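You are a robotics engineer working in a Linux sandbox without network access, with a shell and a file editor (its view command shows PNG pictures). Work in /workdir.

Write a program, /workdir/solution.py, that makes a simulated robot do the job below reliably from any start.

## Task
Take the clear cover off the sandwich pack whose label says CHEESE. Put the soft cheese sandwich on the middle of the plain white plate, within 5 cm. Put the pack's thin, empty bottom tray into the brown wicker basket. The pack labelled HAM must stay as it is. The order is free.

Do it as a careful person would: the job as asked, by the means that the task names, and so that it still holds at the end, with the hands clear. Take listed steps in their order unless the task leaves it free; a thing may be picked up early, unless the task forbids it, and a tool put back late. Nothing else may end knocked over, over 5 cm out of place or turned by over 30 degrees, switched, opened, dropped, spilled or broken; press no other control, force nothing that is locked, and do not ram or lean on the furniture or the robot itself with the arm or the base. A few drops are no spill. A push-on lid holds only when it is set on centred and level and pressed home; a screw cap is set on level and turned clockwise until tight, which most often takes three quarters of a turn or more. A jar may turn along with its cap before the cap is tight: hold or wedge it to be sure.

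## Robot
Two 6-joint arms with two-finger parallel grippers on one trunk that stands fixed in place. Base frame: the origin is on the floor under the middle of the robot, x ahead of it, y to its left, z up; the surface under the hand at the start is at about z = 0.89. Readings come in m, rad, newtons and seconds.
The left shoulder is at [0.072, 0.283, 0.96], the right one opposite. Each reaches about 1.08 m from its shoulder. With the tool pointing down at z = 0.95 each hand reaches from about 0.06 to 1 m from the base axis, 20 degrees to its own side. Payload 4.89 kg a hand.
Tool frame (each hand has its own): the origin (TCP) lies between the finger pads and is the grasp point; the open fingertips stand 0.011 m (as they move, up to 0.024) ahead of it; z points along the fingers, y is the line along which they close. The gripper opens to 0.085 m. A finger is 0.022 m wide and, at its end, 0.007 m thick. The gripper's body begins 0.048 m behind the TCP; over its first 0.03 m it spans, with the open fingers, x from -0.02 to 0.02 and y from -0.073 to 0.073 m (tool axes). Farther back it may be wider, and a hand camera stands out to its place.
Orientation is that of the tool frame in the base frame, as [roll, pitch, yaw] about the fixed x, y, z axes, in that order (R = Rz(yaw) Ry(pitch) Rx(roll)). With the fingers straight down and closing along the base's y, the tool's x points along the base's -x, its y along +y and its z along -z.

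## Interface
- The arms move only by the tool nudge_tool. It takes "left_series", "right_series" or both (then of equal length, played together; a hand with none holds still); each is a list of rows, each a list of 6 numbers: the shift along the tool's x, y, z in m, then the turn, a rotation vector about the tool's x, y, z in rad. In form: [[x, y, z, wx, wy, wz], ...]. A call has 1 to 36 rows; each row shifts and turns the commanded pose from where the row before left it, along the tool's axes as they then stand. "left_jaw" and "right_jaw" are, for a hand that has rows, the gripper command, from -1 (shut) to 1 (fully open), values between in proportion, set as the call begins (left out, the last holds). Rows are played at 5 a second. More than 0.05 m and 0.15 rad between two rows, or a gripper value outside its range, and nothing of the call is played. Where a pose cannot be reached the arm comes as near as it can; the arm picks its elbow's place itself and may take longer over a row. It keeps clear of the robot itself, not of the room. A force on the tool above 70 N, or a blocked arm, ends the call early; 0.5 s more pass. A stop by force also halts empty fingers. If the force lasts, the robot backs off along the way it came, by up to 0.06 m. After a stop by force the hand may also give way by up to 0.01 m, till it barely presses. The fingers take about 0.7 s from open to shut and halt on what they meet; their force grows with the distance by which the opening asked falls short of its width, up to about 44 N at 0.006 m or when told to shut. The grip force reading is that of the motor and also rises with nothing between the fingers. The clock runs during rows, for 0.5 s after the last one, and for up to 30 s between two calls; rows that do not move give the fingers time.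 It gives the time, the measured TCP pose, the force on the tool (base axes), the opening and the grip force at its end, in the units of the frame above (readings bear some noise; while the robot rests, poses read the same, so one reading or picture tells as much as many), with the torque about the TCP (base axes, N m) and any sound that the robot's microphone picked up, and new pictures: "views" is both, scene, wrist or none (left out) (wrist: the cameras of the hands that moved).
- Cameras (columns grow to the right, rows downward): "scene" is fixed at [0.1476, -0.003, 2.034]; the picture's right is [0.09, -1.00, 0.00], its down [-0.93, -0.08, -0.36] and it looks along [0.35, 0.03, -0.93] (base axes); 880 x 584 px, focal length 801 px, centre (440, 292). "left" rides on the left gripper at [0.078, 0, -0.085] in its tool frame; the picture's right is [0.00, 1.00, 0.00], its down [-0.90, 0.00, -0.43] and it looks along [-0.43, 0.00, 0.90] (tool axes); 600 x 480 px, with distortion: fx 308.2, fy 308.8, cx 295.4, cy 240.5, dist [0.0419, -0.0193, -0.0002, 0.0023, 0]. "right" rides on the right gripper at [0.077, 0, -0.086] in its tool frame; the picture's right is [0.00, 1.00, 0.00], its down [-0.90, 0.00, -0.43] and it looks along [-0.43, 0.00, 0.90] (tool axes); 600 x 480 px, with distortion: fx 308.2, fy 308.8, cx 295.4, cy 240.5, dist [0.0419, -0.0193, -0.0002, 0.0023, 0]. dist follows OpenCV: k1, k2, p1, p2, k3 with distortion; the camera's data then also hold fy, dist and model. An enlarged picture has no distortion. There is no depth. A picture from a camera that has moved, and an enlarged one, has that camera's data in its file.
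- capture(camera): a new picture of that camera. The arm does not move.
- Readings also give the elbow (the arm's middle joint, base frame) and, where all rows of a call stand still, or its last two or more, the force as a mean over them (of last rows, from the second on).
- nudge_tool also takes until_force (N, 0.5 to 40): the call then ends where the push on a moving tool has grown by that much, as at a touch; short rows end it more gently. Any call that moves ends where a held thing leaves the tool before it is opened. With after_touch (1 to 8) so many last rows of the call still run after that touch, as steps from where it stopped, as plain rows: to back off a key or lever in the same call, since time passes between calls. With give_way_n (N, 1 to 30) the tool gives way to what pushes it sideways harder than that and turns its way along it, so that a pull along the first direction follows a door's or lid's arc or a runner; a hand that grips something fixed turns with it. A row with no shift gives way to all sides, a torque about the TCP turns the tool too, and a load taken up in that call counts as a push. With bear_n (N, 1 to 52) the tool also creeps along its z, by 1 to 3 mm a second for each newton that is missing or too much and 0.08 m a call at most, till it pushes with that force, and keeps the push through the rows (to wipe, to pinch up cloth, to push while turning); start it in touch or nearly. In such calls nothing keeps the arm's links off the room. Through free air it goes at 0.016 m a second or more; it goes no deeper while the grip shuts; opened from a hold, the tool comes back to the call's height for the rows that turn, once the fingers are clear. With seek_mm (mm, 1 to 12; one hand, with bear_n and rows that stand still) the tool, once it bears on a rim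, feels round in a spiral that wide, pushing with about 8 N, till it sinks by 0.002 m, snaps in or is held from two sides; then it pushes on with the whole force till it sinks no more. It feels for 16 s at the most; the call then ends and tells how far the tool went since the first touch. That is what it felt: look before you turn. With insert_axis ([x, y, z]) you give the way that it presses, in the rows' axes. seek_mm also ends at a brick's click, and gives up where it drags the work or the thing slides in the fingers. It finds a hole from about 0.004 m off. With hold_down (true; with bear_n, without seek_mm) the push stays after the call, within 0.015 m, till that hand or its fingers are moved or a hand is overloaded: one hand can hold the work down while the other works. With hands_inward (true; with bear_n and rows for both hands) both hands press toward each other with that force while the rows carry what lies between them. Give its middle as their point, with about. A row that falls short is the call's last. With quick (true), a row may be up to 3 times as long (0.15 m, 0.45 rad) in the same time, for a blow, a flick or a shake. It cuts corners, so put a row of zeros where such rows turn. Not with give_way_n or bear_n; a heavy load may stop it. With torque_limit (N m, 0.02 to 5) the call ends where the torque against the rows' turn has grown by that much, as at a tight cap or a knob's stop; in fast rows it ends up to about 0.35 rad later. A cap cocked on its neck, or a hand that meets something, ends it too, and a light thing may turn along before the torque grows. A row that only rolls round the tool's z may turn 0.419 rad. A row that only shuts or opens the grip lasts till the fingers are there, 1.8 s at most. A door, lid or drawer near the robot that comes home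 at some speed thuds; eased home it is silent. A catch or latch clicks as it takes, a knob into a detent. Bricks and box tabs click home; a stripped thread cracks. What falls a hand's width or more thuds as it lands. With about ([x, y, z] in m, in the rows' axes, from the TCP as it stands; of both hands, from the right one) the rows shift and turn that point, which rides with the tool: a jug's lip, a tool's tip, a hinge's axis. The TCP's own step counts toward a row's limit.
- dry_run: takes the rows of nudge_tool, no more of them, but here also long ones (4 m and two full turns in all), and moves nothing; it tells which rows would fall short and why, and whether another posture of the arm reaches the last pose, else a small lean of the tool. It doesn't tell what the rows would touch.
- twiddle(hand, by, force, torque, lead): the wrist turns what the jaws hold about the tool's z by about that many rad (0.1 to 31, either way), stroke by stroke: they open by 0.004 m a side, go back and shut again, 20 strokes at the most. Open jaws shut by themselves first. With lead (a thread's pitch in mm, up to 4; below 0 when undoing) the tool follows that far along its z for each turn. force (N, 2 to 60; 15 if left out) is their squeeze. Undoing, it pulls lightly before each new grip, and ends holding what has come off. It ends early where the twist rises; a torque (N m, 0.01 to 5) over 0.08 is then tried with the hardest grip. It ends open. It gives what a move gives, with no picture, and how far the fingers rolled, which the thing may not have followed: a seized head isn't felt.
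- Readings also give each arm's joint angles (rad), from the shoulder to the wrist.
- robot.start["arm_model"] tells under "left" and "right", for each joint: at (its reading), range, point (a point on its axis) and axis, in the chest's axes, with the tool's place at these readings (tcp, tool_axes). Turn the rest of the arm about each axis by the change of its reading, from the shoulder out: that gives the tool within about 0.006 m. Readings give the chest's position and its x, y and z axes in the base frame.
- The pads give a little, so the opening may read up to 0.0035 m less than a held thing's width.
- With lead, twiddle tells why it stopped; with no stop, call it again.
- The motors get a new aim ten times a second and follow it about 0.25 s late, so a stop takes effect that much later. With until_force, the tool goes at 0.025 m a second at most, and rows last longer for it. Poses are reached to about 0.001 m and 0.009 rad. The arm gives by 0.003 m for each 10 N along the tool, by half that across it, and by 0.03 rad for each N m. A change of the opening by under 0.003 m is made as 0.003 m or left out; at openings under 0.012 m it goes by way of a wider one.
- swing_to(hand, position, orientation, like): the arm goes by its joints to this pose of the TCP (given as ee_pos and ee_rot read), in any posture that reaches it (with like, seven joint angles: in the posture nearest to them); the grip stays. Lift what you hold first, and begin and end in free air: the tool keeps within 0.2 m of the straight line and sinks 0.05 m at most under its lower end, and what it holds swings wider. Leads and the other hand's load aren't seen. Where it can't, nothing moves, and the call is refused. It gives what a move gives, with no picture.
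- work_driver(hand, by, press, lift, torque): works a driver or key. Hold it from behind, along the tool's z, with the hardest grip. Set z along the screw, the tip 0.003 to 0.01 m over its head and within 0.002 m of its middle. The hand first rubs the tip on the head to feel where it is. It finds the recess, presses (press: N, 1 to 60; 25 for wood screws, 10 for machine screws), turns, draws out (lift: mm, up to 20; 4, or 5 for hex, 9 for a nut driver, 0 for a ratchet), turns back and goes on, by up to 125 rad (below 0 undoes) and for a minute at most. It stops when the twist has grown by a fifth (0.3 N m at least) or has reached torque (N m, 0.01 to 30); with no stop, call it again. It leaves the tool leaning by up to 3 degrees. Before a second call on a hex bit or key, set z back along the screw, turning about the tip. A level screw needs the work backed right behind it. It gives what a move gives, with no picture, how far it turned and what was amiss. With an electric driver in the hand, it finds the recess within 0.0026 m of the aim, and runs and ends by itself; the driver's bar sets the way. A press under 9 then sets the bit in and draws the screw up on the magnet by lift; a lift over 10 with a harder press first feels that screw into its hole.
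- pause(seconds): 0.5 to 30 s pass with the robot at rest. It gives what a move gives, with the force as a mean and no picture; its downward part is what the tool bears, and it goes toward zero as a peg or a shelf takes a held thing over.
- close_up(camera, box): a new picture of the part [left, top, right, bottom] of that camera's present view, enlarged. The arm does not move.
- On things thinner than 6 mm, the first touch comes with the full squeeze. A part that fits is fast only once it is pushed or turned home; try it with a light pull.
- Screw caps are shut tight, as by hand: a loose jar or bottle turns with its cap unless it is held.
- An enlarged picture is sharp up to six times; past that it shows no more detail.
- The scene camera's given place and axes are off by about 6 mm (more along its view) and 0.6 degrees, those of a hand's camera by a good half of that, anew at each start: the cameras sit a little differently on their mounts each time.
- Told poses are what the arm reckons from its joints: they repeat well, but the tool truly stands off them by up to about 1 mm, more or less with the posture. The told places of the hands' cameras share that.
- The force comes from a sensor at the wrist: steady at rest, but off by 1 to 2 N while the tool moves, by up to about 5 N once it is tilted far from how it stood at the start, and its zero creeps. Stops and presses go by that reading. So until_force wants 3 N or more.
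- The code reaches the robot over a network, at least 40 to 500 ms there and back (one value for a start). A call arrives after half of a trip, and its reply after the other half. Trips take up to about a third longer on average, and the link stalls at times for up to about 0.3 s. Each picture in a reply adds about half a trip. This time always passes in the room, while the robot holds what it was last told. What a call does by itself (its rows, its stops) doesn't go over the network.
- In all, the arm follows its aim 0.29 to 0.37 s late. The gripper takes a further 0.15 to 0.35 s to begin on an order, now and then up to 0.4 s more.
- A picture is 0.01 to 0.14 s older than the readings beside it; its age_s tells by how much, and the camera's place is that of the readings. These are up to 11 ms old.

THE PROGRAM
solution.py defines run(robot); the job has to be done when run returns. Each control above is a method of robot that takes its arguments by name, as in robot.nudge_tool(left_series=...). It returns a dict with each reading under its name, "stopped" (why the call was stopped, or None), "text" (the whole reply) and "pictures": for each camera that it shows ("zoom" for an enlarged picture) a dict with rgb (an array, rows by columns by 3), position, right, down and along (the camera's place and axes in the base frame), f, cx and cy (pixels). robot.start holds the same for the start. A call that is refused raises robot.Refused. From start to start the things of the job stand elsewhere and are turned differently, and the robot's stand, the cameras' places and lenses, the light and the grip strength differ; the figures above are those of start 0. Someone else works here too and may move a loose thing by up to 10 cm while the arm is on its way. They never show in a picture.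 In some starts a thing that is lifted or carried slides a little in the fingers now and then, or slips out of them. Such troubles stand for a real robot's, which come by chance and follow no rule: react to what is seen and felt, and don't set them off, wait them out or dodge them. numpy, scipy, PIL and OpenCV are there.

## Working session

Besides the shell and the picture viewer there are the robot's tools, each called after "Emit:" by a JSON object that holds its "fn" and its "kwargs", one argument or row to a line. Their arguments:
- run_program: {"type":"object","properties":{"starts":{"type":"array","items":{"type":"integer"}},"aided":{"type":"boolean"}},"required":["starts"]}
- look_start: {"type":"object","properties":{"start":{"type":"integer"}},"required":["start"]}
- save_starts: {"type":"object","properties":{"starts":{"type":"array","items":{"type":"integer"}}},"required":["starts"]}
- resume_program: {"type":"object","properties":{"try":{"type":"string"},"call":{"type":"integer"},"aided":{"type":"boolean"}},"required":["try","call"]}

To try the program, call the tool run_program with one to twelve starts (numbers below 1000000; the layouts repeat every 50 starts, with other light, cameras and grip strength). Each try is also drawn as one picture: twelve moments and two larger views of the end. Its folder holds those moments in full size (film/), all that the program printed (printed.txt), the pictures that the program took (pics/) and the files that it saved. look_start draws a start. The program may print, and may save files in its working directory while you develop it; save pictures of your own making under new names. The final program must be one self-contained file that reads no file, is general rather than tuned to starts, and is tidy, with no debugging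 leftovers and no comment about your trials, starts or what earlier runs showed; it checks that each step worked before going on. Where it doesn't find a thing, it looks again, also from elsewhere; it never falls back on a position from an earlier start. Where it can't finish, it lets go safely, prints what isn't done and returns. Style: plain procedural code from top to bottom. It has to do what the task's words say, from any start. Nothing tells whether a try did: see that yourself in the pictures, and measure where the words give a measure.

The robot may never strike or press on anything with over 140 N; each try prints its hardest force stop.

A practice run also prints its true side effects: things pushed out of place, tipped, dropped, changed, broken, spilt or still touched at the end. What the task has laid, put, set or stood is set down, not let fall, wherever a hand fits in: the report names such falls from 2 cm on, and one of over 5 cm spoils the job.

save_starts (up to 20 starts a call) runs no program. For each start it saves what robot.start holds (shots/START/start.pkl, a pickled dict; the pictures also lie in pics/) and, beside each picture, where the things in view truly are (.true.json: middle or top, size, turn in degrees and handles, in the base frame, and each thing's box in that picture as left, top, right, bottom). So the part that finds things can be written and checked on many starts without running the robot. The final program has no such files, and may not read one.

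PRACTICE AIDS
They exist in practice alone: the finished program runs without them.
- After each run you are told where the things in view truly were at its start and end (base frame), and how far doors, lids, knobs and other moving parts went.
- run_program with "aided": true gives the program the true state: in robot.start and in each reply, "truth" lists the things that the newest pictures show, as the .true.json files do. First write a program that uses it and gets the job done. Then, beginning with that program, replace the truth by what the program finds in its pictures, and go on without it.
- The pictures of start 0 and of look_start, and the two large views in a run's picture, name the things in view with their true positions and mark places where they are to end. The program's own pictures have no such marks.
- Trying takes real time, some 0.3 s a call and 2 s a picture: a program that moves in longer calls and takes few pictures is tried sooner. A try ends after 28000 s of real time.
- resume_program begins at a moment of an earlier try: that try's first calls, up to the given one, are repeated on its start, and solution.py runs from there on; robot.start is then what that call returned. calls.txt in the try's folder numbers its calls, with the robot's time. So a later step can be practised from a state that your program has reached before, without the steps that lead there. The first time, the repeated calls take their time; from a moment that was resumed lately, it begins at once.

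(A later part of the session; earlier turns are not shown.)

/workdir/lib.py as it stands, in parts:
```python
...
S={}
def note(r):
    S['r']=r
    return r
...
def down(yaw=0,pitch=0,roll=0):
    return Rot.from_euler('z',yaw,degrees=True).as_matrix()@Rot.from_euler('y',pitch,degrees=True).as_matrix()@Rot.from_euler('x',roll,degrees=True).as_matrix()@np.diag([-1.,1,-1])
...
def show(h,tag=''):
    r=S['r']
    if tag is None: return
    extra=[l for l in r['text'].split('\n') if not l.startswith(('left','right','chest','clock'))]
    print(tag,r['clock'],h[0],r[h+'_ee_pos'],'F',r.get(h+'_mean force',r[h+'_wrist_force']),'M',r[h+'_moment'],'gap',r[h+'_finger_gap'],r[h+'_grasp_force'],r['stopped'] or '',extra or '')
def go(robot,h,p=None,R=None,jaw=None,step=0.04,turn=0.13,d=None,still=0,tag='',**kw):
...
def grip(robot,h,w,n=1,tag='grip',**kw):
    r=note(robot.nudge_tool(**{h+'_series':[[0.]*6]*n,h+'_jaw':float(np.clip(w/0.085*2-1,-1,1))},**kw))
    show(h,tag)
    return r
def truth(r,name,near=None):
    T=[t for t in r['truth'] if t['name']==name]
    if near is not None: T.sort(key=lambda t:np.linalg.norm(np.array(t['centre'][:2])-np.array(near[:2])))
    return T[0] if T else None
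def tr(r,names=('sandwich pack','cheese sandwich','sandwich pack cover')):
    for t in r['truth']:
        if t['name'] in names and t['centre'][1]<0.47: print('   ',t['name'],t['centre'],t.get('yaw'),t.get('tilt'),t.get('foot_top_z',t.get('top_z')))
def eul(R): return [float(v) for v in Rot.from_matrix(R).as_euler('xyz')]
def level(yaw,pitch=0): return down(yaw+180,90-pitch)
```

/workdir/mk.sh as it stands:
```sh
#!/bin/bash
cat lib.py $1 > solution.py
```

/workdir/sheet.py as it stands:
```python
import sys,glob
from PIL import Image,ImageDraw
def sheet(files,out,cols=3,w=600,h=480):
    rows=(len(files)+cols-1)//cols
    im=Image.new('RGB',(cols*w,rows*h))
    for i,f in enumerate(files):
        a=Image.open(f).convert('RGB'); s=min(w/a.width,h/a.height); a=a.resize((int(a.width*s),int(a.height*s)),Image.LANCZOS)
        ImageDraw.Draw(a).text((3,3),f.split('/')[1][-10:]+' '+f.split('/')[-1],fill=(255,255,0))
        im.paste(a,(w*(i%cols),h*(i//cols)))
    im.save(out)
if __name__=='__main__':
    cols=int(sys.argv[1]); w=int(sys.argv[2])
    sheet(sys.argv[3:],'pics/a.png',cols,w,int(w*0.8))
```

View /workdir/pics/a.png

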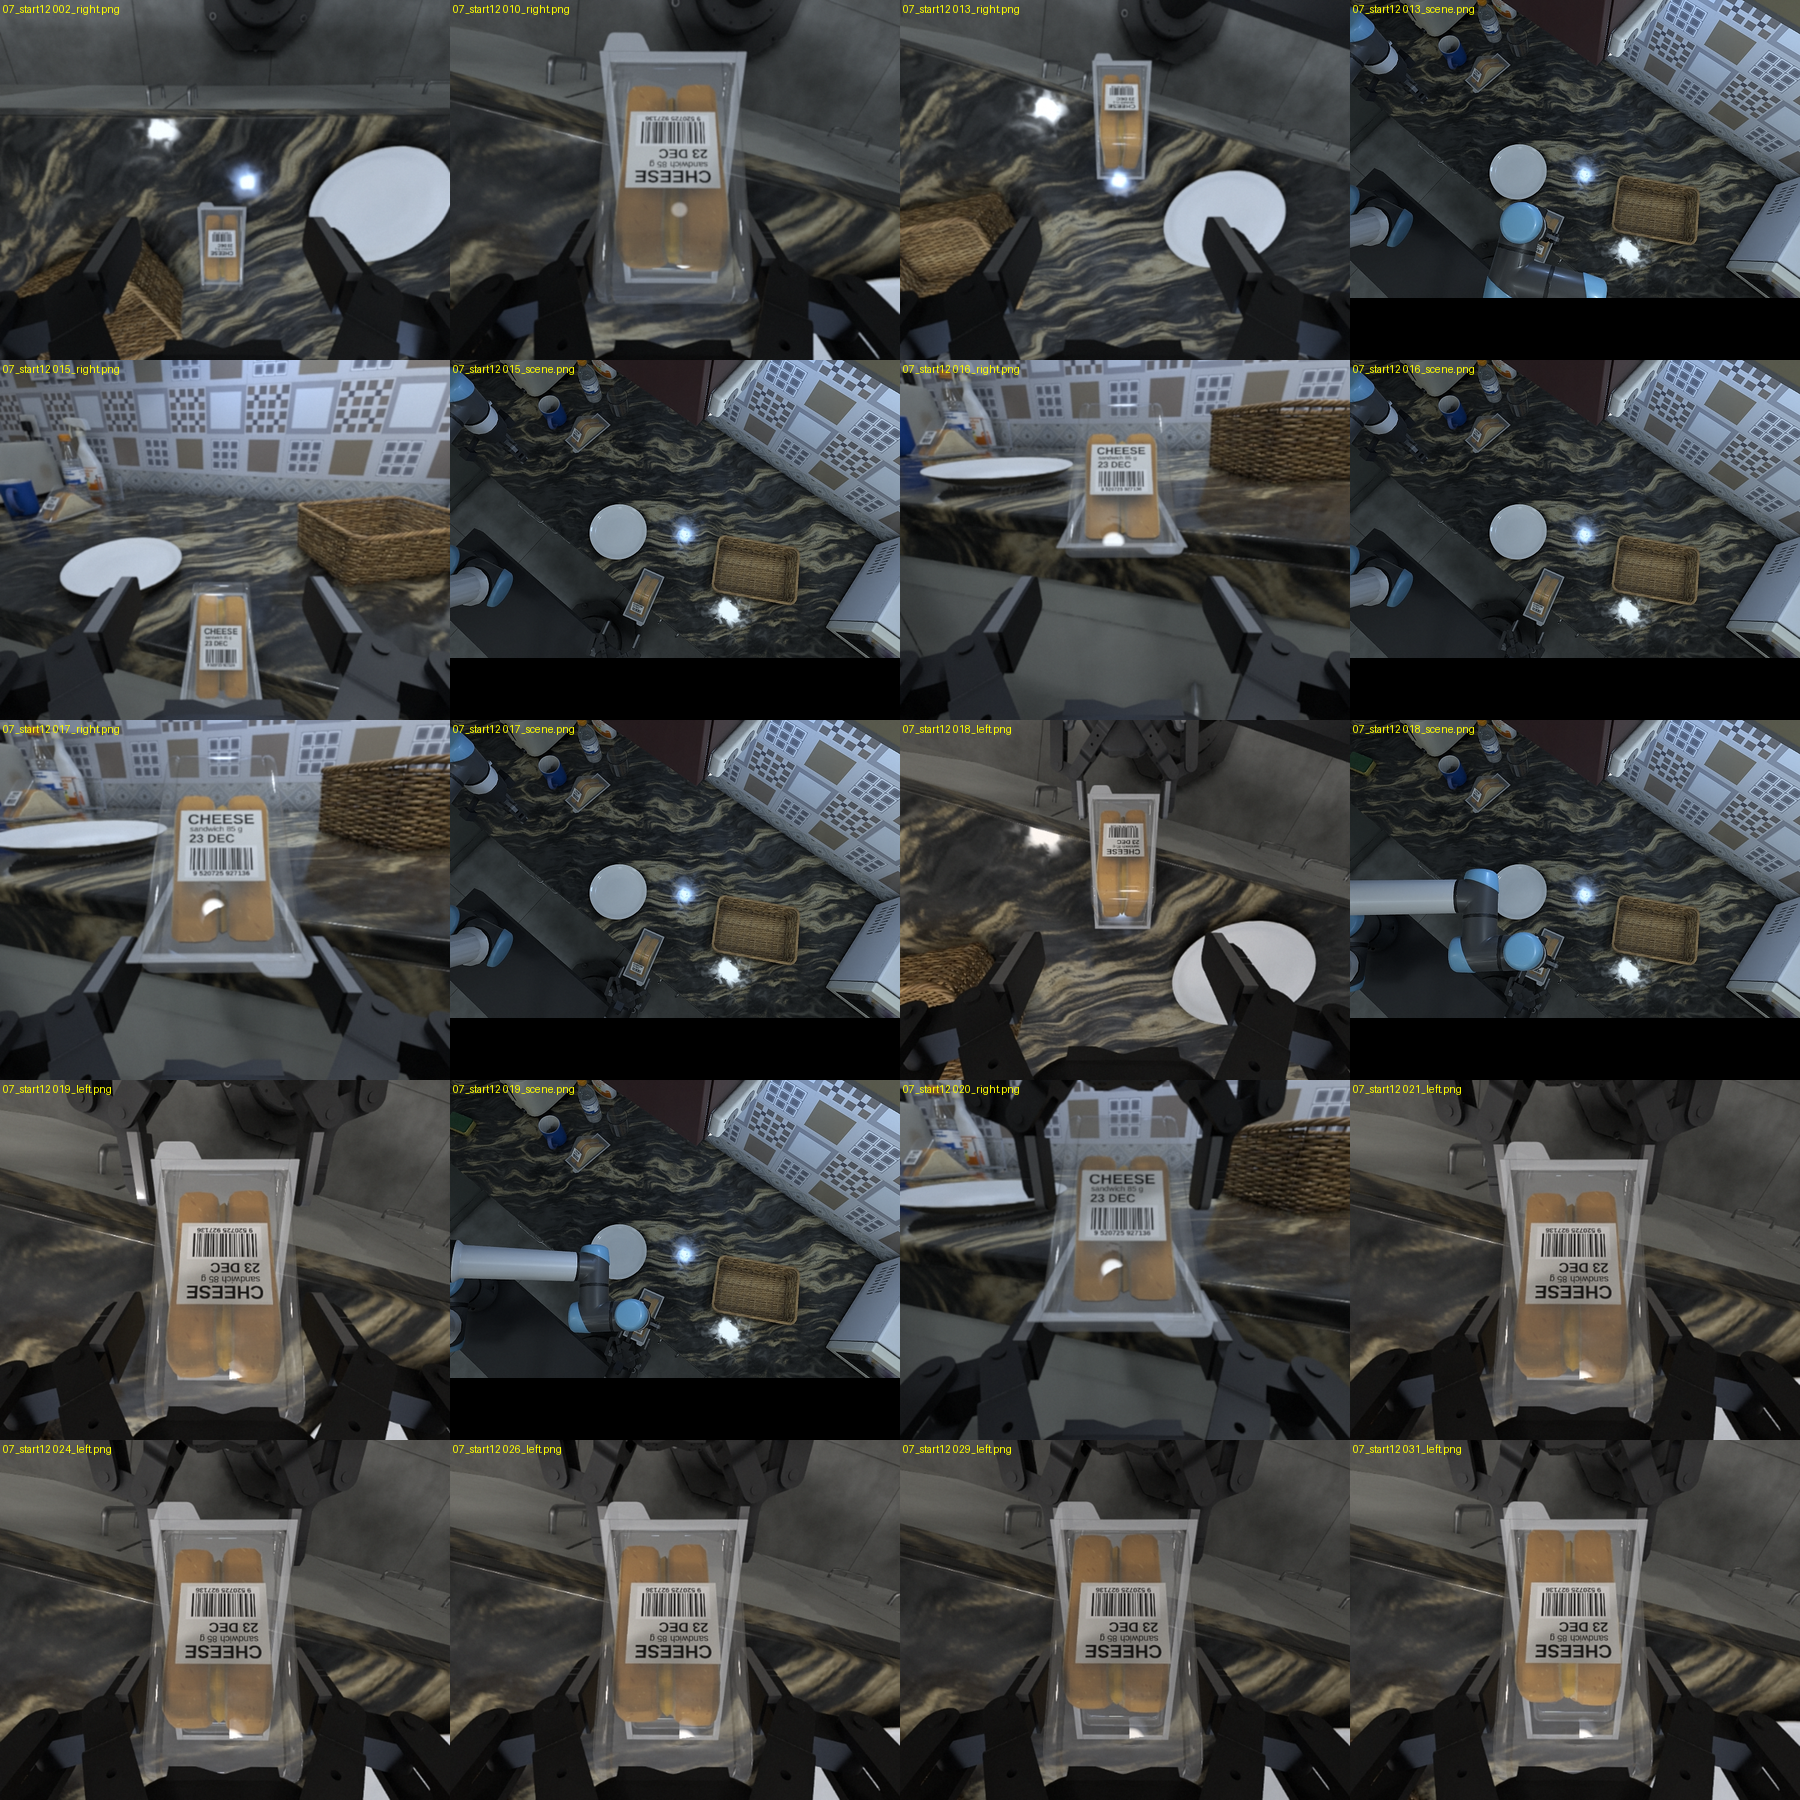

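```bash
cd /workdir; cat > e5.py <<'E'
def run(robot):
    note(robot.start)
    c=np.array([0.57,-0.15,0.894])
    edge=c[0]-0.23; phi=15
    u=np.array([np.cos(np.radians(phi)),np.sin(np.radians(phi)),0])
    end=np.array([edge-0.045,c[1],0.89]); m=end+u*0.081
    h='right'
    go(robot,'left',[m[0],m[1],1.08],down(phi),tag=None)
    go(robot,'left',[m[0],m[1],0.952],down(phi),step=0.02,still=2,tag=None)
    r=grip(robot,'left',0,1)
    r=grip(robot,h,0.066,1)
    r=go(robot,'left',d=[0,0,0.008],step=0.004)
    r=grip(robot,h,0.085,1,views='wrist'); tr(r)
    r=go(robot,'left',d=[0,0,0.09],step=0.015,views='wrist'); tr(r)
    t=end-u*0.035
    r=go(robot,h,[t[0],t[1],0.886],level(phi),step=0.02,views='wrist',tag=None); tr(r)
    go(robot,'left',[0.55,0.28,1.05],down(),tag=None)
    go(robot,'left',[0.55,0.28,0.96],down(),step=0.02,tag=None)
    r=go(robot,'left',[0.55,0.28,0.935],down(),step=0.004,until_force=3)
    r=grip(robot,'left',0.085,1)
    r=go(robot,'left',d=[0,0,0.15],views='wrist',tag=None); tr(r)
    r=go(robot,'left',[m[0],m[1],1.08],down(phi),views='wrist',tag=None); tr(r)
    r=go(robot,'left',[m[0]+0.04,m[1]+0.01,1.0],down(phi),views='wrist',tag=None)
    r=go(robot,'left',[m[0],m[1],1.0],down(phi),views='wrist',tag=None)
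    s=truth(r,'cheese sandwich')['centre']
    r=go(robot,'left',[s[0],s[1],0.932],down(phi),step=0.02,views='wrist',still=2,tag=None)
    for w in [0.056,0.053,0.050,0.047,0.044,0.041,0.038]:
        r=grip(robot,'left',w,3,tag=str(w))
        if r['left_grasp_force']>5: break
    r=go(robot,'left',d=[0,0,0.02],still=3,views='wrist'); tr(r)
    r=go(robot,'left',d=[0,0,-0.019],still=3,views='wrist'); tr(r)
    r=grip(robot,'left',0.07,1,views='wrist'); tr(r)
E
./mk.sh e5.py; cat runs/007_start12/calls.txt | sed -n 10,16p
```

```text
10 19.3 s nudge_tool
11 24.3 s swing_to
12 26.3 s nudge_tool
13 29.0 s nudge_tool
14 31.4 s nudge_tool
15 35.2 s nudge_tool
16 37.9 s nudge_tool
```

Emit:
{"fn": "resume_program", "kwargs": {
  "try": "runs/007_start12",
  "call": 14,
  "aided": true
}}

```text
start 12: the program ran to its end; ended at 85 s after 27 calls; force stops 0; side effects: none; picture: runs/008_start12/film.png
truly, at the start (base frame, m): sandwich pack middle [0.57, -0.15, 0.894], turned -90.0 degrees; cheese sandwich middle [0.569, -0.15, 0.915]; side plate middle [0.486, 0.082, 0.9], turned -166.0 degrees; wicker basket middle [0.659, -0.364, 0.939], turned 118.0 degrees; sandwich pack cover middle [0.566, -0.15, 0.939], turned -90.0 degrees
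truly, at the end (base frame, m): sandwich pack middle [0.374, -0.128, 0.894], turned -75.0 degrees; cheese sandwich middle [0.372, -0.129, 0.915]; side plate middle [0.486, 0.082, 0.9], turned -166.0 degrees; wicker basket middle [0.659, -0.364, 0.939], turned 118.0 degrees; sandwich pack cover middle [0.546, 0.28, 0.93], turned -90.0 degrees
truly, parts that move: top drawer slides from 0 (shut) to 380 (open) mm: 0 at the start, 0 to 0 on the way, 0 at the end
5.0 0 [0.997, 1.077]
 55.4 l [0.5498, 0.2792, 0.9435] F [0.5, 0.3, 0.0] M [-0.04, 0.08, 0.0] gap 0.066 25.5 stopped in row 7 (left hand): the force on the tool changed by as much as was asked; the commanded pose now lies on the row's line, as far along as the tool got ["stopped in row 7 (left hand): the force on the tool changed by as much as was asked; the commanded pose now lies on the row's line, as far along as the tool got"]
grip 56.8 l [0.5498, 0.2792, 0.9435] F [0.13, -0.05, 0.0] M [0.0, 0.03, 0.02] gap 0.0849 0.0  
    sandwich pack [0.373, -0.128, 0.894] -75.0 0 [0.89, 0.899]
    cheese sandwich [0.372, -0.129, 0.915] None None 0.956
    sandwich pack cover [0.546, 0.28, 0.93] -90.0 0 [0.89, 0.97]
    sandwich pack cover [0.706, 0.435, 0.939] -96.0 0 [0.899, 0.979]
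    sandwich pack [0.71, 0.435, 0.894] -96.0 0 [0.89, 0.899]
    sandwich pack [0.373, -0.128, 0.894] -75.0 0 [0.89, 0.899]
    cheese sandwich [0.372, -0.129, 0.915] None None 0.956
0.056 68.7 l [0.3718, -0.129, 0.9319] F [0.19, 0.18, -0.11] M [0.0, 0.02, -0.01] gap 0.0559 0.1  
0.053 70.1 l [0.3718, -0.129, 0.932] F [0.16, 0.24, 0.04] M [-0.05, -0.02, 0.0] gap 0.0531 0.6  
0.05 71.9 l [0.3718, -0.129, 0.9322] F [0.17, 0.18, 0.45] M [-0.02, 0.02, -0.01] gap 0.0504 1.7  
0.047 73.7 l [0.372, -0.1292, 0.9323] F [0.18, 0.17, 0.85] M [-0.01, -0.01, -0.01] gap 0.0476 2.8  
0.044 75.5 l [0.372, -0.1292, 0.9326] F [0.17, 0.12, 1.1] M [-0.02, 0.06, -0.01] gap 0.0449 2.8  
0.041 77.3 l [0.3719, -0.1292, 0.9323] F [0.15, 0.09, 1.84] M [-0.01, 0.03, -0.01] gap 0.0423 3.4  
0.038 78.9 l [0.3719, -0.1292, 0.9325] F [0.16, 0.07, 1.98] M [-0.01, 0.05, 0.0] gap 0.0389 4.8  
 80.8 l [0.3717, -0.1289, 0.952] F [0.12, 0.22, -1.15] M [-0.02, 0.01, -0.04] gap 0.0389 4.3  
    sandwich pack [0.374, -0.128, 0.894] -75.0 0 [0.89, 0.899]
    cheese sandwich [0.372, -0.129, 0.933] None None 0.975
    sandwich pack cover [0.546, 0.28, 0.93] -90.0 0 [0.89, 0.97]
 82.5 l [0.372, -0.129, 0.934] F [0.4, 0.19, 1.0] M [-0.06, 0.01, -0.01] gap 0.0389 4.2  
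    sandwich pack [0.374, -0.128, 0.894] -75.0 0 [0.89, 0.899]
    cheese sandwich [0.372, -0.13, 0.915] None None 0.957
    sandwich pack cover [0.546, 0.28, 0.93] -90.0 0 [0.89, 0.97]
grip 84.5 l [0.372, -0.1289, 0.9329] F [0.17, 0.25, 1.04] M [-0.04, 0.01, -0.01] gap 0.0708 0.0  
    sandwich pack [0.374, -0.128, 0.894] -75.0 0 [0.89, 0.899]
    cheese sandwich [0.372, -0.129, 0.915] None None 0.957
    sandwich pack cover [0.546, 0.28, 0.93] -90.0 0 [0.89, 0.97]
```

```bash
cd /workdir; d=$(ls -d runs/* | tail -1); cat $d/printed.txt | head -24;  python3 sheet.py 4 450 $(ls $d/pics/*.png | grep -v 000_ | tail -12)
```

```text
grip 40.1 l [0.3732, -0.1286, 0.9527] F [0.25, 0.09, 0.43] M [-0.02, 0.01, 0.0] gap 0.066 26.0  
grip 41.7 r [0.3058, -0.1468, 0.8853] F [4.15, -1.29, 0.88] M [0.03, 0.07, 0.33] gap 0.0699 17.6  
 43.2 l [0.3733, -0.1283, 0.9607] F [0.0, 0.0, -0.5] M [0.02, 0.0, -0.03] gap 0.066 25.9  ['heard: pop']
grip 44.6 r [0.306, -0.1466, 0.8856] F [4.31, -1.33, 0.54] M [0.04, 0.04, 0.33] gap 0.0851 0.1  
    sandwich pack [0.373, -0.128, 0.894] -75.0 0 [0.89, 0.899]
    cheese sandwich [0.372, -0.129, 0.915] None None 0.956
    sandwich pack cover [0.369, -0.129, 0.947] -75.0 0 [0.907, 0.987]
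 46.8 l [0.3733, -0.1283, 1.0506] F [0.2, 0.1, -0.2] M [0.0, 0.0, -0.02] gap 0.066 25.5  
    sandwich pack [0.373, -0.128, 0.894] -75.0 0 [0.89, 0.899]
    cheese sandwich [0.372, -0.129, 0.915] None None 0.956
    sandwich pack cover [0.369, -0.129, 1.037] -75.0 0 [0.997, 1.077]
    sandwich pack [0.373, -0.128, 0.894] -75.0 0 [0.89, 0.899]
    cheese sandwich [0.372, -0.129, 0.915] None None 0.956
    sandwich pack cover [0.369, -0.129, 1.037] -75.0 0 [0.997, 1.077]
 55.4 l [0.5498, 0.2792, 0.9435] F [0.5, 0.3, 0.0] M [-0.04, 0.08, 0.0] gap 0.066 25.5 stopped in row 7 (left hand): the force on the tool changed by as much as was asked; the commanded pose now lies on the row's line, as far along as the tool got ["stopped in row 7 (left hand): the force on the tool changed by as much as was asked; the commanded pose now lies on the row's line, as far along as the tool got"]
grip 56.8 l [0.5498, 0.2792, 0.9435] F [0.13, -0.05, 0.0] M [0.0, 0.03, 0.02] gap 0.0849 0.0  
    sandwich pack [0.373, -0.128, 0.894] -75.0 0 [0.89, 0.899]
    cheese sandwich [0.372, -0.129, 0.915] None None 0.956
    sandwich pack cover [0.546, 0.28, 0.93] -90.0 0 [0.89, 0.97]
    sandwich pack cover [0.706, 0.435, 0.939] -96.0 0 [0.899, 0.979]
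    sandwich pack [0.71, 0.435, 0.894] -96.0 0 [0.89, 0.899]
    sandwich pack [0.373, -0.128, 0.894] -75.0 0 [0.89, 0.899]
    cheese sandwich [0.372, -0.129, 0.915] None None 0.956
0.056 68.7 l [0.3718, -0.129, 0.9319] F [0.19, 0.18, -0.11] M [0.0, 0.02, -0.01] gap 0.0559 0.1  
```

View /workdir/pics/a.png

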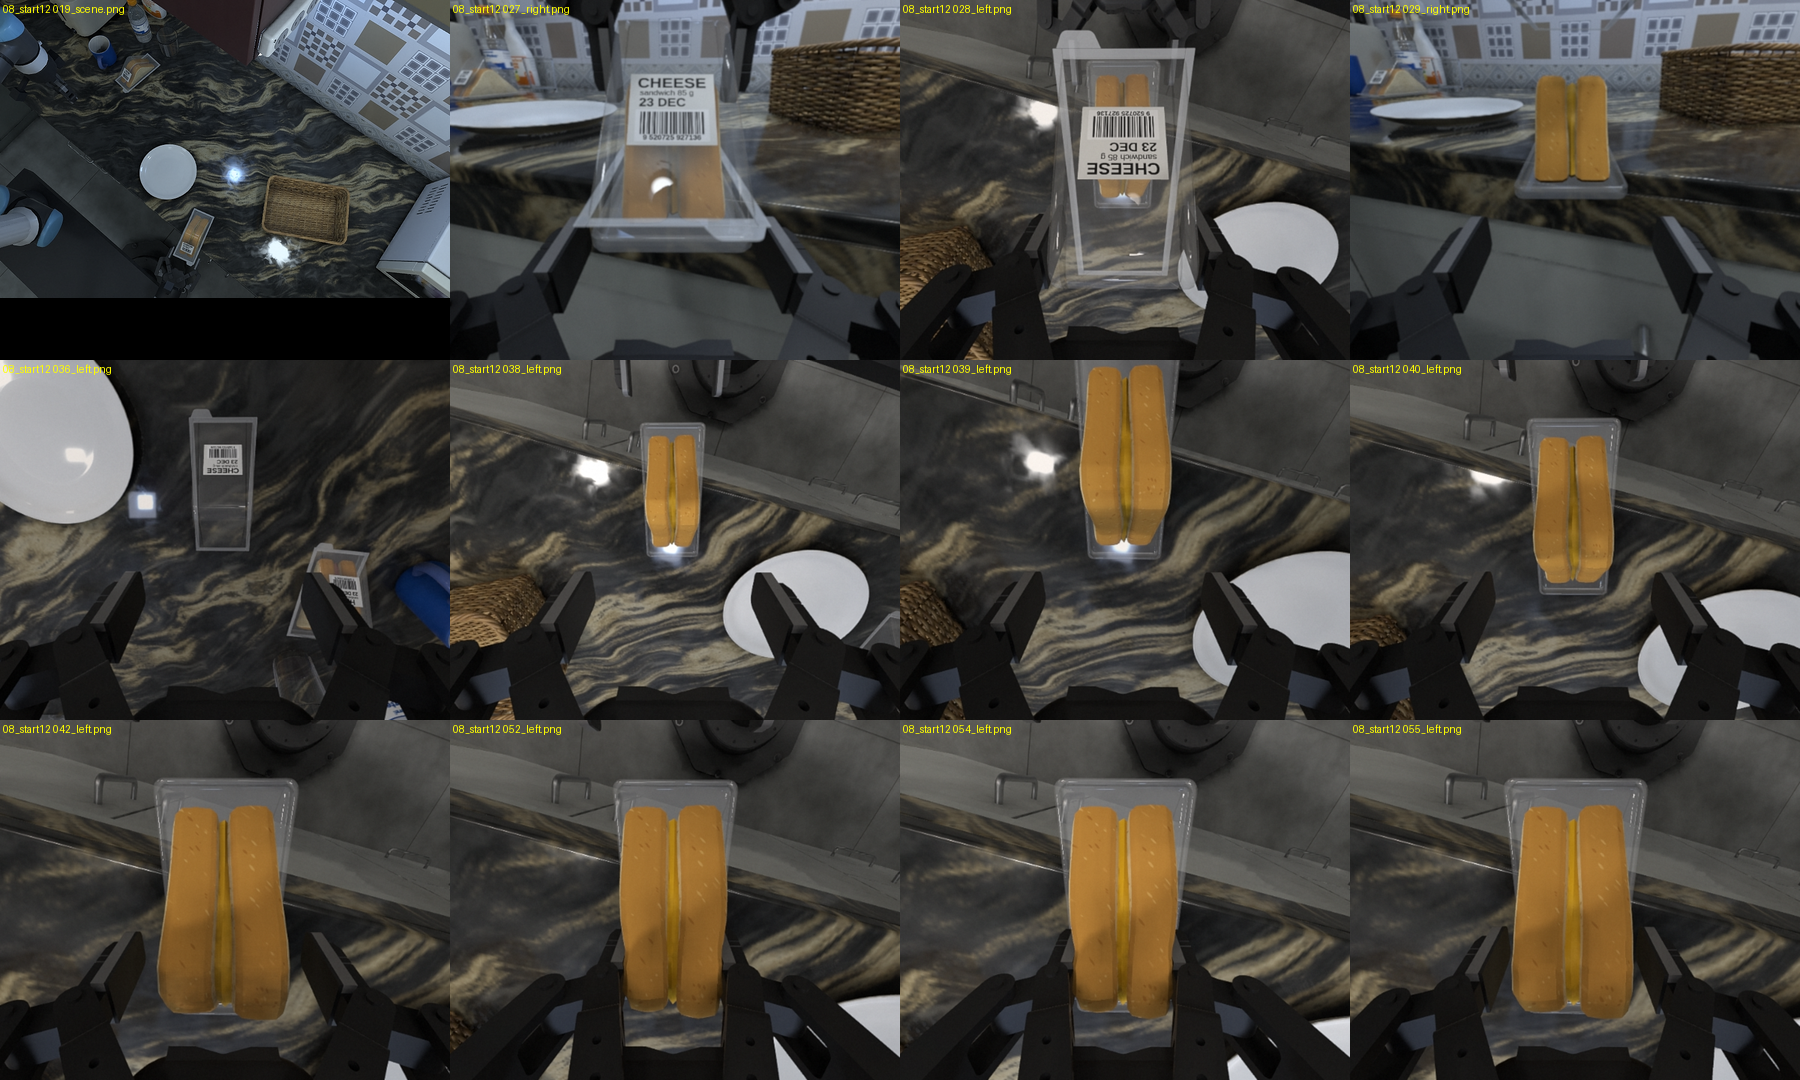

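```bash
cd /workdir; cat > e6.py <<'E'
import json,warnings
warnings.simplefilter('ignore')
K={}
def note(r):
    S['r']=r
    for t in r.get('truth',[]):
        n=t['name']
        if n in('sandwich pack','sandwich pack cover') and t['centre'][1]>0.4 and t['centre'][0]>0.69 and t.get('yaw')==-96: continue
        if n in ('side plate','wicker basket','ham sandwich') and n in K and np.linalg.norm(np.subtract(t['centre'],K[n]['centre']))>0.003:
            print('MOVED',n,r['clock'],K[n]['centre'],K[n].get('yaw'),t['centre'],t.get('yaw'),r['left_ee_pos'],r['right_ee_pos'])
        K[n]=t
    S.setdefault('log',[]).append(dict(clock=r['clock'],K=dict(K),L=r['left_ee_pos'],R=r['right_ee_pos'],gl=r['left_finger_gap'],gr=r['right_finger_gap'],fl=r['left_grasp_force'],fr=r['right_grasp_force'],stop=r['stopped'],heard=[l for l in r['text'].split('\n') if l.startswith('heard')]))
    for c,p in r.get('pictures',{}).items():
        S.setdefault('pics',[]).append(dict(p,cam=c,K=dict(K),tag=S.get('tag'),gap=r.get(c+'_finger_gap'),rgb=cv2.imencode('.jpg',p['rgb'],[1,97])[1]))
    return r
def C(n): return np.array(K[n]['centre'])
def wrap(a,c=0): return (a-c+90)%180-90+c
def dirv(a): return np.array([np.cos(np.radians(a)),np.sin(np.radians(a)),0])
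def lean(h,p,yaw):
    b=np.array([0.06,0.42 if h=='left' else -0.42,0.96]); d=np.array(p)-b; a=np.degrees(np.arctan2(d[1],d[0]))
    for t in range(0,40,2):
        R=down(a,-t)@down(a).T@down(yaw); w=d-0.242*R[:,2]
        rr=np.sqrt(w[0]**2+w[1]**2-0.127**2)-0.1*np.cos(np.radians(t)); zz=w[2]-0.1*np.sin(np.radians(t))
        if np.hypot(rr,zz)<0.80: break
    return R
def mv(robot,h,xy,z,yaw,look=None,**kw):
    p=[xy[0],xy[1],z]; S['tag']=look
    if look: kw['views']='wrist'
    return go(robot,h,p,lean(h,p,yaw),tag=None,**kw)
def job(robot):
    note(robot.start)
    P='sandwich pack'
    c=C(P); edge=c[0]-0.23; phi=15; u=dirv(phi); h='right'; S['edge']=edge
    mv(robot,'left',[0.42,0.35],1.22,0,'survey')
    mv(robot,h,[edge+0.11,c[1]],1.15,0,'edge')
    note(robot.capture(camera='scene'))
    for i in range(3):
        c=C(P); yaw=wrap(K[P]['yaw']+90)
        mv(robot,h,c,1.04,yaw,'pack')
        if np.linalg.norm(C(P)-c)<0.003: break
        print('MOVED pack',S['r']['clock'],c,C(P),K[P]['yaw'])
    home=c
    mv(robot,h,c,0.952,yaw,'packlow',step=0.02,still=1)
    if np.linalg.norm(C(P)-c)>0.003: print('MOVED pack late',c,C(P))
    grip(robot,h,0,1,tag=None)
    mv(robot,h,c,0.964,yaw)
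    end=np.array([edge-0.042,-0.14,0.89]); m=end+u*0.081
    mv(robot,h,m,0.964,phi,'carried',step=0.02)
    mv(robot,h,m,0.952,phi,step=0.005)
    grip(robot,h,0.085,tag=None)
    mv(robot,h,m,1.04,phi,'atedge')
    if np.linalg.norm(C(P)[:2]-m[:2])>0.004:
        print('OFF at edge',m,C(P),K[P]); 
        if np.linalg.norm(C(P)[:2]-m[:2])>0.006: return
    mv(robot,h,m,1.15,phi)
    note(robot.swing_to(hand=h,position=[0.45,-0.1,1.15],orientation=eul(level(phi)),like=[0.56,-0.24,0,2.13,0.32,-1.87,0]))
    t=end-u*0.03
    go(robot,h,[t[0],t[1],1.05],level(phi),tag=None)
    go(robot,h,[t[0],t[1],0.886],level(phi),step=0.03,tag=None)
    t2=end+u*0.008
    go(robot,h,[t2[0],t2[1],0.886],level(phi),step=0.01,still=1,tag=None)
    mv(robot,'left',m,1.05,phi,'cover')
    mv(robot,'left',m,0.952,phi,step=0.02,still=1)
    grip(robot,'left',0,tag=None)
    grip(robot,h,0.066,tag=None)
    r=go(robot,'left',d=[0,0,0.008],step=0.004,tag=None)
    if 'pop' not in r['text']: print('NO POP')
    grip(robot,h,0.085,tag=None)
    mv(robot,'left',m,1.025,phi,'coveroff',step=0.02)
    go(robot,h,[t[0],t[1],0.886],level(phi),step=0.02,tag=None)
    home=np.array([edge+0.24,c[1],0])
    mv(robot,'left',home,1.025,0)
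    mv(robot,'left',home,0.955,0,'coverheld',step=0.03)
    mv(robot,'left',home,0.943,0,step=0.005)
    grip(robot,'left',0.085,tag=None)
    mv(robot,'left',home,1.06,0,'coverdown')
    pl=C('side plate')
    mv(robot,'left',pl,1.10,0,'plate')
    mv(robot,'left',m,1.08,phi)
    mv(robot,'left',m,1.02,phi,'sandwich')
    s=C('cheese sandwich')
    mv(robot,'left',s,0.934,phi,step=0.02,still=1)
    r=grip(robot,'left',0.044,3,tag='sw')
    mv(robot,'left',s,0.96,phi,'swheld',step=0.01)
    pl=C('side plate')
    mid=np.array([edge+0.07,max(pl[1]-0.12,0),0])
    mv(robot,'left',mid,0.96,phi,step=0.03)
    mv(robot,'left',pl,0.96,0,'swplate',step=0.03)
    mv(robot,'left',C('side plate'),0.932,0,step=0.005)
    grip(robot,'left',0.075,tag=None)
    mv(robot,'left',C('side plate'),1.06,0,'swdone')
    mv(robot,'left',[0.42,0.38],1.2,0)
    go(robot,h,[t[0],t[1],1.05],level(phi),tag=None)
    go(robot,h,[0.45,-0.1,1.15],level(phi),tag=None)
    note(robot.swing_to(hand=h,position=[0.45,-0.15,1.15],orientation=eul(down(0)),like=[0.4,0,0,1.5,1.5,1.57,0.4]))
    b=C('wicker basket'); by=wrap(K['wicker basket']['yaw'])
    mv(robot,h,b,1.15,0,'basket')
    c=C(P); yaw=wrap(K[P]['yaw']+90)
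    mv(robot,h,c,1.1,yaw)
    mv(robot,h,c,1.0,yaw,'tray')
    c=C(P)
    mv(robot,h,c,0.908,yaw,'traylow',step=0.02,still=1)
    grip(robot,h,0.066,tag='tray')
    mv(robot,h,c,1.03,yaw,'trayheld',step=0.03)
    b=C('wicker basket'); by=wrap(K['wicker basket']['yaw'])
    mv(robot,h,b,1.03,by,'trayover',step=0.03)
    b=C('wicker basket'); by=wrap(K['wicker basket']['yaw'])
    mv(robot,h,b,0.94,by,step=0.02)
    r=mv(robot,h,b,0.905,by,step=0.004,until_force=3); show(h,'down')
    grip(robot,h,0.08,tag=None)
    mv(robot,h,b,1.05,by,'traydone',step=0.02)
    mv(robot,h,[0.42,-0.3],1.2,0)
    note(robot.capture(camera='scene'))
def run(robot):
    try: job(robot)
    finally: pickle.dump((S['log'],S['pics'],S['edge']),open('data.pkl','wb'))
E
./mk.sh e6.py
```

```text
(no output)
```

Emit:
{"fn": "run_program", "kwargs": {
  "starts": [0,3,6,7,13,18],
  "aided": true
}}

```text
start 0: the program crashed; ended at 3 s after 3 calls; force stops 0; side effects: none; picture: runs/009_start0/film.png
truly, at the start (base frame, m): sandwich pack middle [0.57, -0.05, 0.894], turned -90.0 degrees; cheese sandwich middle [0.569, -0.051, 0.915]; side plate middle [0.449, 0.275, 0.9], turned 121.0 degrees; wicker basket middle [0.713, -0.303, 0.939], turned -23.0 degrees; sandwich pack cover middle [0.566, -0.05, 0.939], turned -90.0 degrees; sandwich pack cover middle [0.706, 0.535, 0.939], turned -96.0 degrees; ham sandwich middle [0.71, 0.535, 0.916]
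truly, at the end (base frame, m): sandwich pack middle [0.57, -0.05, 0.894], turned -90.0 degrees; cheese sandwich middle [0.569, -0.051, 0.915]; side plate middle [0.449, 0.275, 0.9], turned 121.0 degrees; wicker basket middle [0.713, -0.303, 0.939], turned -23.0 degrees; sandwich pack cover middle [0.566, -0.05, 0.939], turned -90.0 degrees; sandwich pack cover middle [0.706, 0.535, 0.939], turned -96.0 degrees
Traceback (most recent call last):
  File "solution.py", line 166, in run
    try: job(robot)
         ~~~^^^^^^^
  File "solution.py", line 87, in job
    note(robot.capture(camera='scene'))
    ~~~~^^^^^^^^^^^^^^^^^^^^^^^^^^^^^^^
  File "solution.py", line 63, in note
    S.setdefault('log',[]).append(dict(clock=r['clock'],K=dict(K),L=r['left_ee_pos'],R=r['right_ee_pos'],gl=r['left_finger_gap'],gr=r['right_finger_gap'],fl=r['left_grasp_force'],fr=r['right_grasp_force'],stop=r['stopped'],heard=[l for l in r['text'].split('\n') if l.startswith('heard')]))
                                             ~^^^^^^^^^
KeyError: 'clock'

start 3: the program crashed; ended at 5 s after 3 calls; force stops 0; side effects: none; picture: runs/009_start3/film.png
truly, at the start (base frame, m): sandwich pack middle [0.62, -0.05, 0.894], turned -90.0 degrees; cheese sandwich middle [0.619, -0.051, 0.915]; side plate middle [0.601, 0.15, 0.9], turned -100.0 degrees; wicker basket middle [0.617, -0.365, 0.939], turned 55.0 degrees; sandwich pack cover middle [0.616, -0.05, 0.939], turned -90.0 degrees
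truly, at the end (base frame, m): sandwich pack middle [0.62, -0.05, 0.894], turned -90.0 degrees; cheese sandwich middle [0.619, -0.051, 0.915]; side plate middle [0.601, 0.15, 0.9], turned -100.0 degrees; wicker basket middle [0.617, -0.365, 0.939], turned 55.0 degrees; sandwich pack cover middle [0.616, -0.05, 0.939], turned -90.0 degrees
Traceback (most recent call last):
  File "solution.py", line 166, in run
    try: job(robot)
         ~~~^^^^^^^
  File "solution.py", line 87, in job
    note(robot.capture(camera='scene'))
    ~~~~^^^^^^^^^^^^^^^^^^^^^^^^^^^^^^^
  File "solution.py", line 63, in note
    S.setdefault('log',[]).append(dict(clock=r['clock'],K=dict(K),L=r['left_ee_pos'],R=r['right_ee_pos'],gl=r['left_finger_gap'],gr=r['right_finger_gap'],fl=r['left_grasp_force'],fr=r['right_grasp_force'],stop=r['stopped'],heard=[l for l in r['text'].split('\n') if l.startswith('heard')]))
                                             ~^^^^^^^^^
KeyError: 'clock'

start 6: the program crashed; ended at 4 s after 3 calls; force stops 0; side effects: none; picture: runs/009_start6/film.png
truly, at the start (base frame, m): sandwich pack middle [0.67, -0.15, 0.894], turned -90.0 degrees; cheese sandwich middle [0.669, -0.15, 0.915]; side plate middle [0.836, 0.131, 0.9], turned 93.0 degrees; wicker basket middle [0.743, -0.501, 0.939], turned -92.0 degrees
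truly, at the end (base frame, m): sandwich pack middle [0.67, -0.15, 0.894], turned -90.0 degrees; cheese sandwich middle [0.669, -0.15, 0.915]; side plate middle [0.836, 0.131, 0.9], turned 93.0 degrees; wicker basket middle [0.743, -0.501, 0.939], turned -92.0 degrees; sandwich pack cover middle [0.666, -0.15, 0.939], turned -90.0 degrees
Traceback (most recent call last):
  File "solution.py", line 166, in run
    try: job(robot)
         ~~~^^^^^^^
  File "solution.py", line 87, in job
    note(robot.capture(camera='scene'))
    ~~~~^^^^^^^^^^^^^^^^^^^^^^^^^^^^^^^
  File "solution.py", line 63, in note
    S.setdefault('log',[]).append(dict(clock=r['clock'],K=dict(K),L=r['left_ee_pos'],R=r['right_ee_pos'],gl=r['left_finger_gap'],gr=r['right_finger_gap'],fl=r['left_grasp_force'],fr=r['right_grasp_force'],stop=r['stopped'],heard=[l for l in r['text'].split('\n') if l.startswith('heard')]))
                                             ~^^^^^^^^^
KeyError: 'clock'

start 7: the program crashed; ended at 3 s after 3 calls; force stops 0; side effects: none; picture: runs/009_start7/film.png
truly, at the start (base frame, m): sandwich pack middle [0.57, -0.1, 0.894], turned -90.0 degrees; cheese sandwich middle [0.569, -0.1, 0.915]; side plate middle [0.65, 0.072, 0.9], turned 83.0 degrees; wicker basket middle [0.66, -0.319, 0.939], turned 48.0 degrees; sandwich pack cover middle [0.566, -0.1, 0.939], turned -90.0 degrees; sandwich pack cover middle [0.706, 0.485, 0.939], turned -96.0 degrees
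truly, at the end (base frame, m): sandwich pack middle [0.57, -0.1, 0.894], turned -90.0 degrees; cheese sandwich middle [0.569, -0.1, 0.915]; side plate middle [0.65, 0.072, 0.9], turned 83.0 degrees; wicker basket middle [0.66, -0.319, 0.939], turned 48.0 degrees; sandwich pack cover middle [0.566, -0.1, 0.939], turned -90.0 degrees; sandwich pack cover middle [0.706, 0.485, 0.939], turned -96.0 degrees; ham sandwich middle [0.71, 0.485, 0.916]
Traceback (most recent call last):
  File "solution.py", line 166, in run
    try: job(robot)
         ~~~^^^^^^^
  File "solution.py", line 87, in job
    note(robot.capture(camera='scene'))
    ~~~~^^^^^^^^^^^^^^^^^^^^^^^^^^^^^^^
  File "solution.py", line 63, in note
    S.setdefault('log',[]).append(dict(clock=r['clock'],K=dict(K),L=r['left_ee_pos'],R=r['right_ee_pos'],gl=r['left_finger_gap'],gr=r['right_finger_gap'],fl=r['left_grasp_force'],fr=r['right_grasp_force'],stop=r['stopped'],heard=[l for l in r['text'].split('\n') if l.startswith('heard')]))
                                             ~^^^^^^^^^
KeyError: 'clock'

start 13: the program crashed; ended at 5 s after 3 calls; force stops 0; side effects: none; picture: runs/009_start13/film.png
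truly, at the start (base frame, m): sandwich pack middle [0.62, -0.15, 0.894], turned -90.0 degrees; cheese sandwich middle [0.619, -0.151, 0.915]; side plate middle [0.813, 0.1, 0.9], turned -11.0 degrees; wicker basket middle [0.852, -0.431, 0.939], turned 97.0 degrees; sandwich pack cover middle [0.616, -0.15, 0.939], turned -90.0 degrees
truly, at the end (base frame, m): sandwich pack middle [0.62, -0.15, 0.894], turned -90.0 degrees; cheese sandwich middle [0.619, -0.151, 0.915]; side plate middle [0.813, 0.1, 0.9], turned -11.0 degrees; wicker basket middle [0.852, -0.431, 0.939], turned 97.0 degrees; sandwich pack cover middle [0.616, -0.15, 0.939], turned -90.0 degrees
Traceback (most recent call last):
  File "solution.py", line 166, in run
    try: job(robot)
         ~~~^^^^^^^
  File "solution.py", line 87, in job
    note(robot.capture(camera='scene'))
    ~~~~^^^^^^^^^^^^^^^^^^^^^^^^^^^^^^^
  File "solution.py", line 63, in note
    S.setdefault('log',[]).append(dict(clock=r['clock'],K=dict(K),L=r['left_ee_pos'],R=r['right_ee_pos'],gl=r['left_finger_gap'],gr=r['right_finger_gap'],fl=r['left_grasp_force'],fr=r['right_grasp_force'],stop=r['stopped'],heard=[l for l in r['text'].split('\n') if l.startswith('heard')]))
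                                             ~^^^^^^^^^
KeyError: 'clock'

start 18: the program crashed; ended at 5 s after 3 calls; force stops 0; side effects: none; picture: runs/009_start18/film.png
truly, at the start (base frame, m): sandwich pack middle [0.67, -0.1, 0.894], turned -90.0 degrees; cheese sandwich middle [0.669, -0.1, 0.915]; side plate middle [0.737, 0.156, 0.9], turned 153.0 degrees; wicker basket middle [0.943, -0.362, 0.939], turned 125.0 degrees
truly, at the end (base frame, m): sandwich pack middle [0.67, -0.1, 0.894], turned -90.0 degrees; cheese sandwich middle [0.669, -0.1, 0.915]; side plate middle [0.737, 0.156, 0.9], turned 153.0 degrees; wicker basket middle [0.943, -0.362, 0.939], turned 125.0 degrees; sandwich pack cover middle [0.666, -0.1, 0.939], turned -90.0 degrees
Traceback (most recent call last):
  File "solution.py", line 166, in run
    try: job(robot)
         ~~~^^^^^^^
  File "solution.py", line 87, in job
    note(robot.capture(camera='scene'))
    ~~~~^^^^^^^^^^^^^^^^^^^^^^^^^^^^^^^
  File "solution.py", line 63, in note
    S.setdefault('log',[]).append(dict(clock=r['clock'],K=dict(K),L=r['left_ee_pos'],R=r['right_ee_pos'],gl=r['left_finger_gap'],gr=r['right_finger_gap'],fl=r['left_grasp_force'],fr=r['right_grasp_force'],stop=r['stopped'],heard=[l for l in r['text'].split('\n') if l.startswith('heard')]))
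                                             ~^^^^^^^^^
KeyError: 'clock'
```

```bash
cd /workdir; python3 - <<'E'
s=open('e6.py').read()
s=s.replace("def note(r):\n    S['r']=r\n","def note(r):\n    if 'clock' not in r: r=dict(S['r'],**r)\n    S['r']=r\n")
open('e6.py','w').write(s)
E
./mk.sh e6.py
```

```text
(no output)
```

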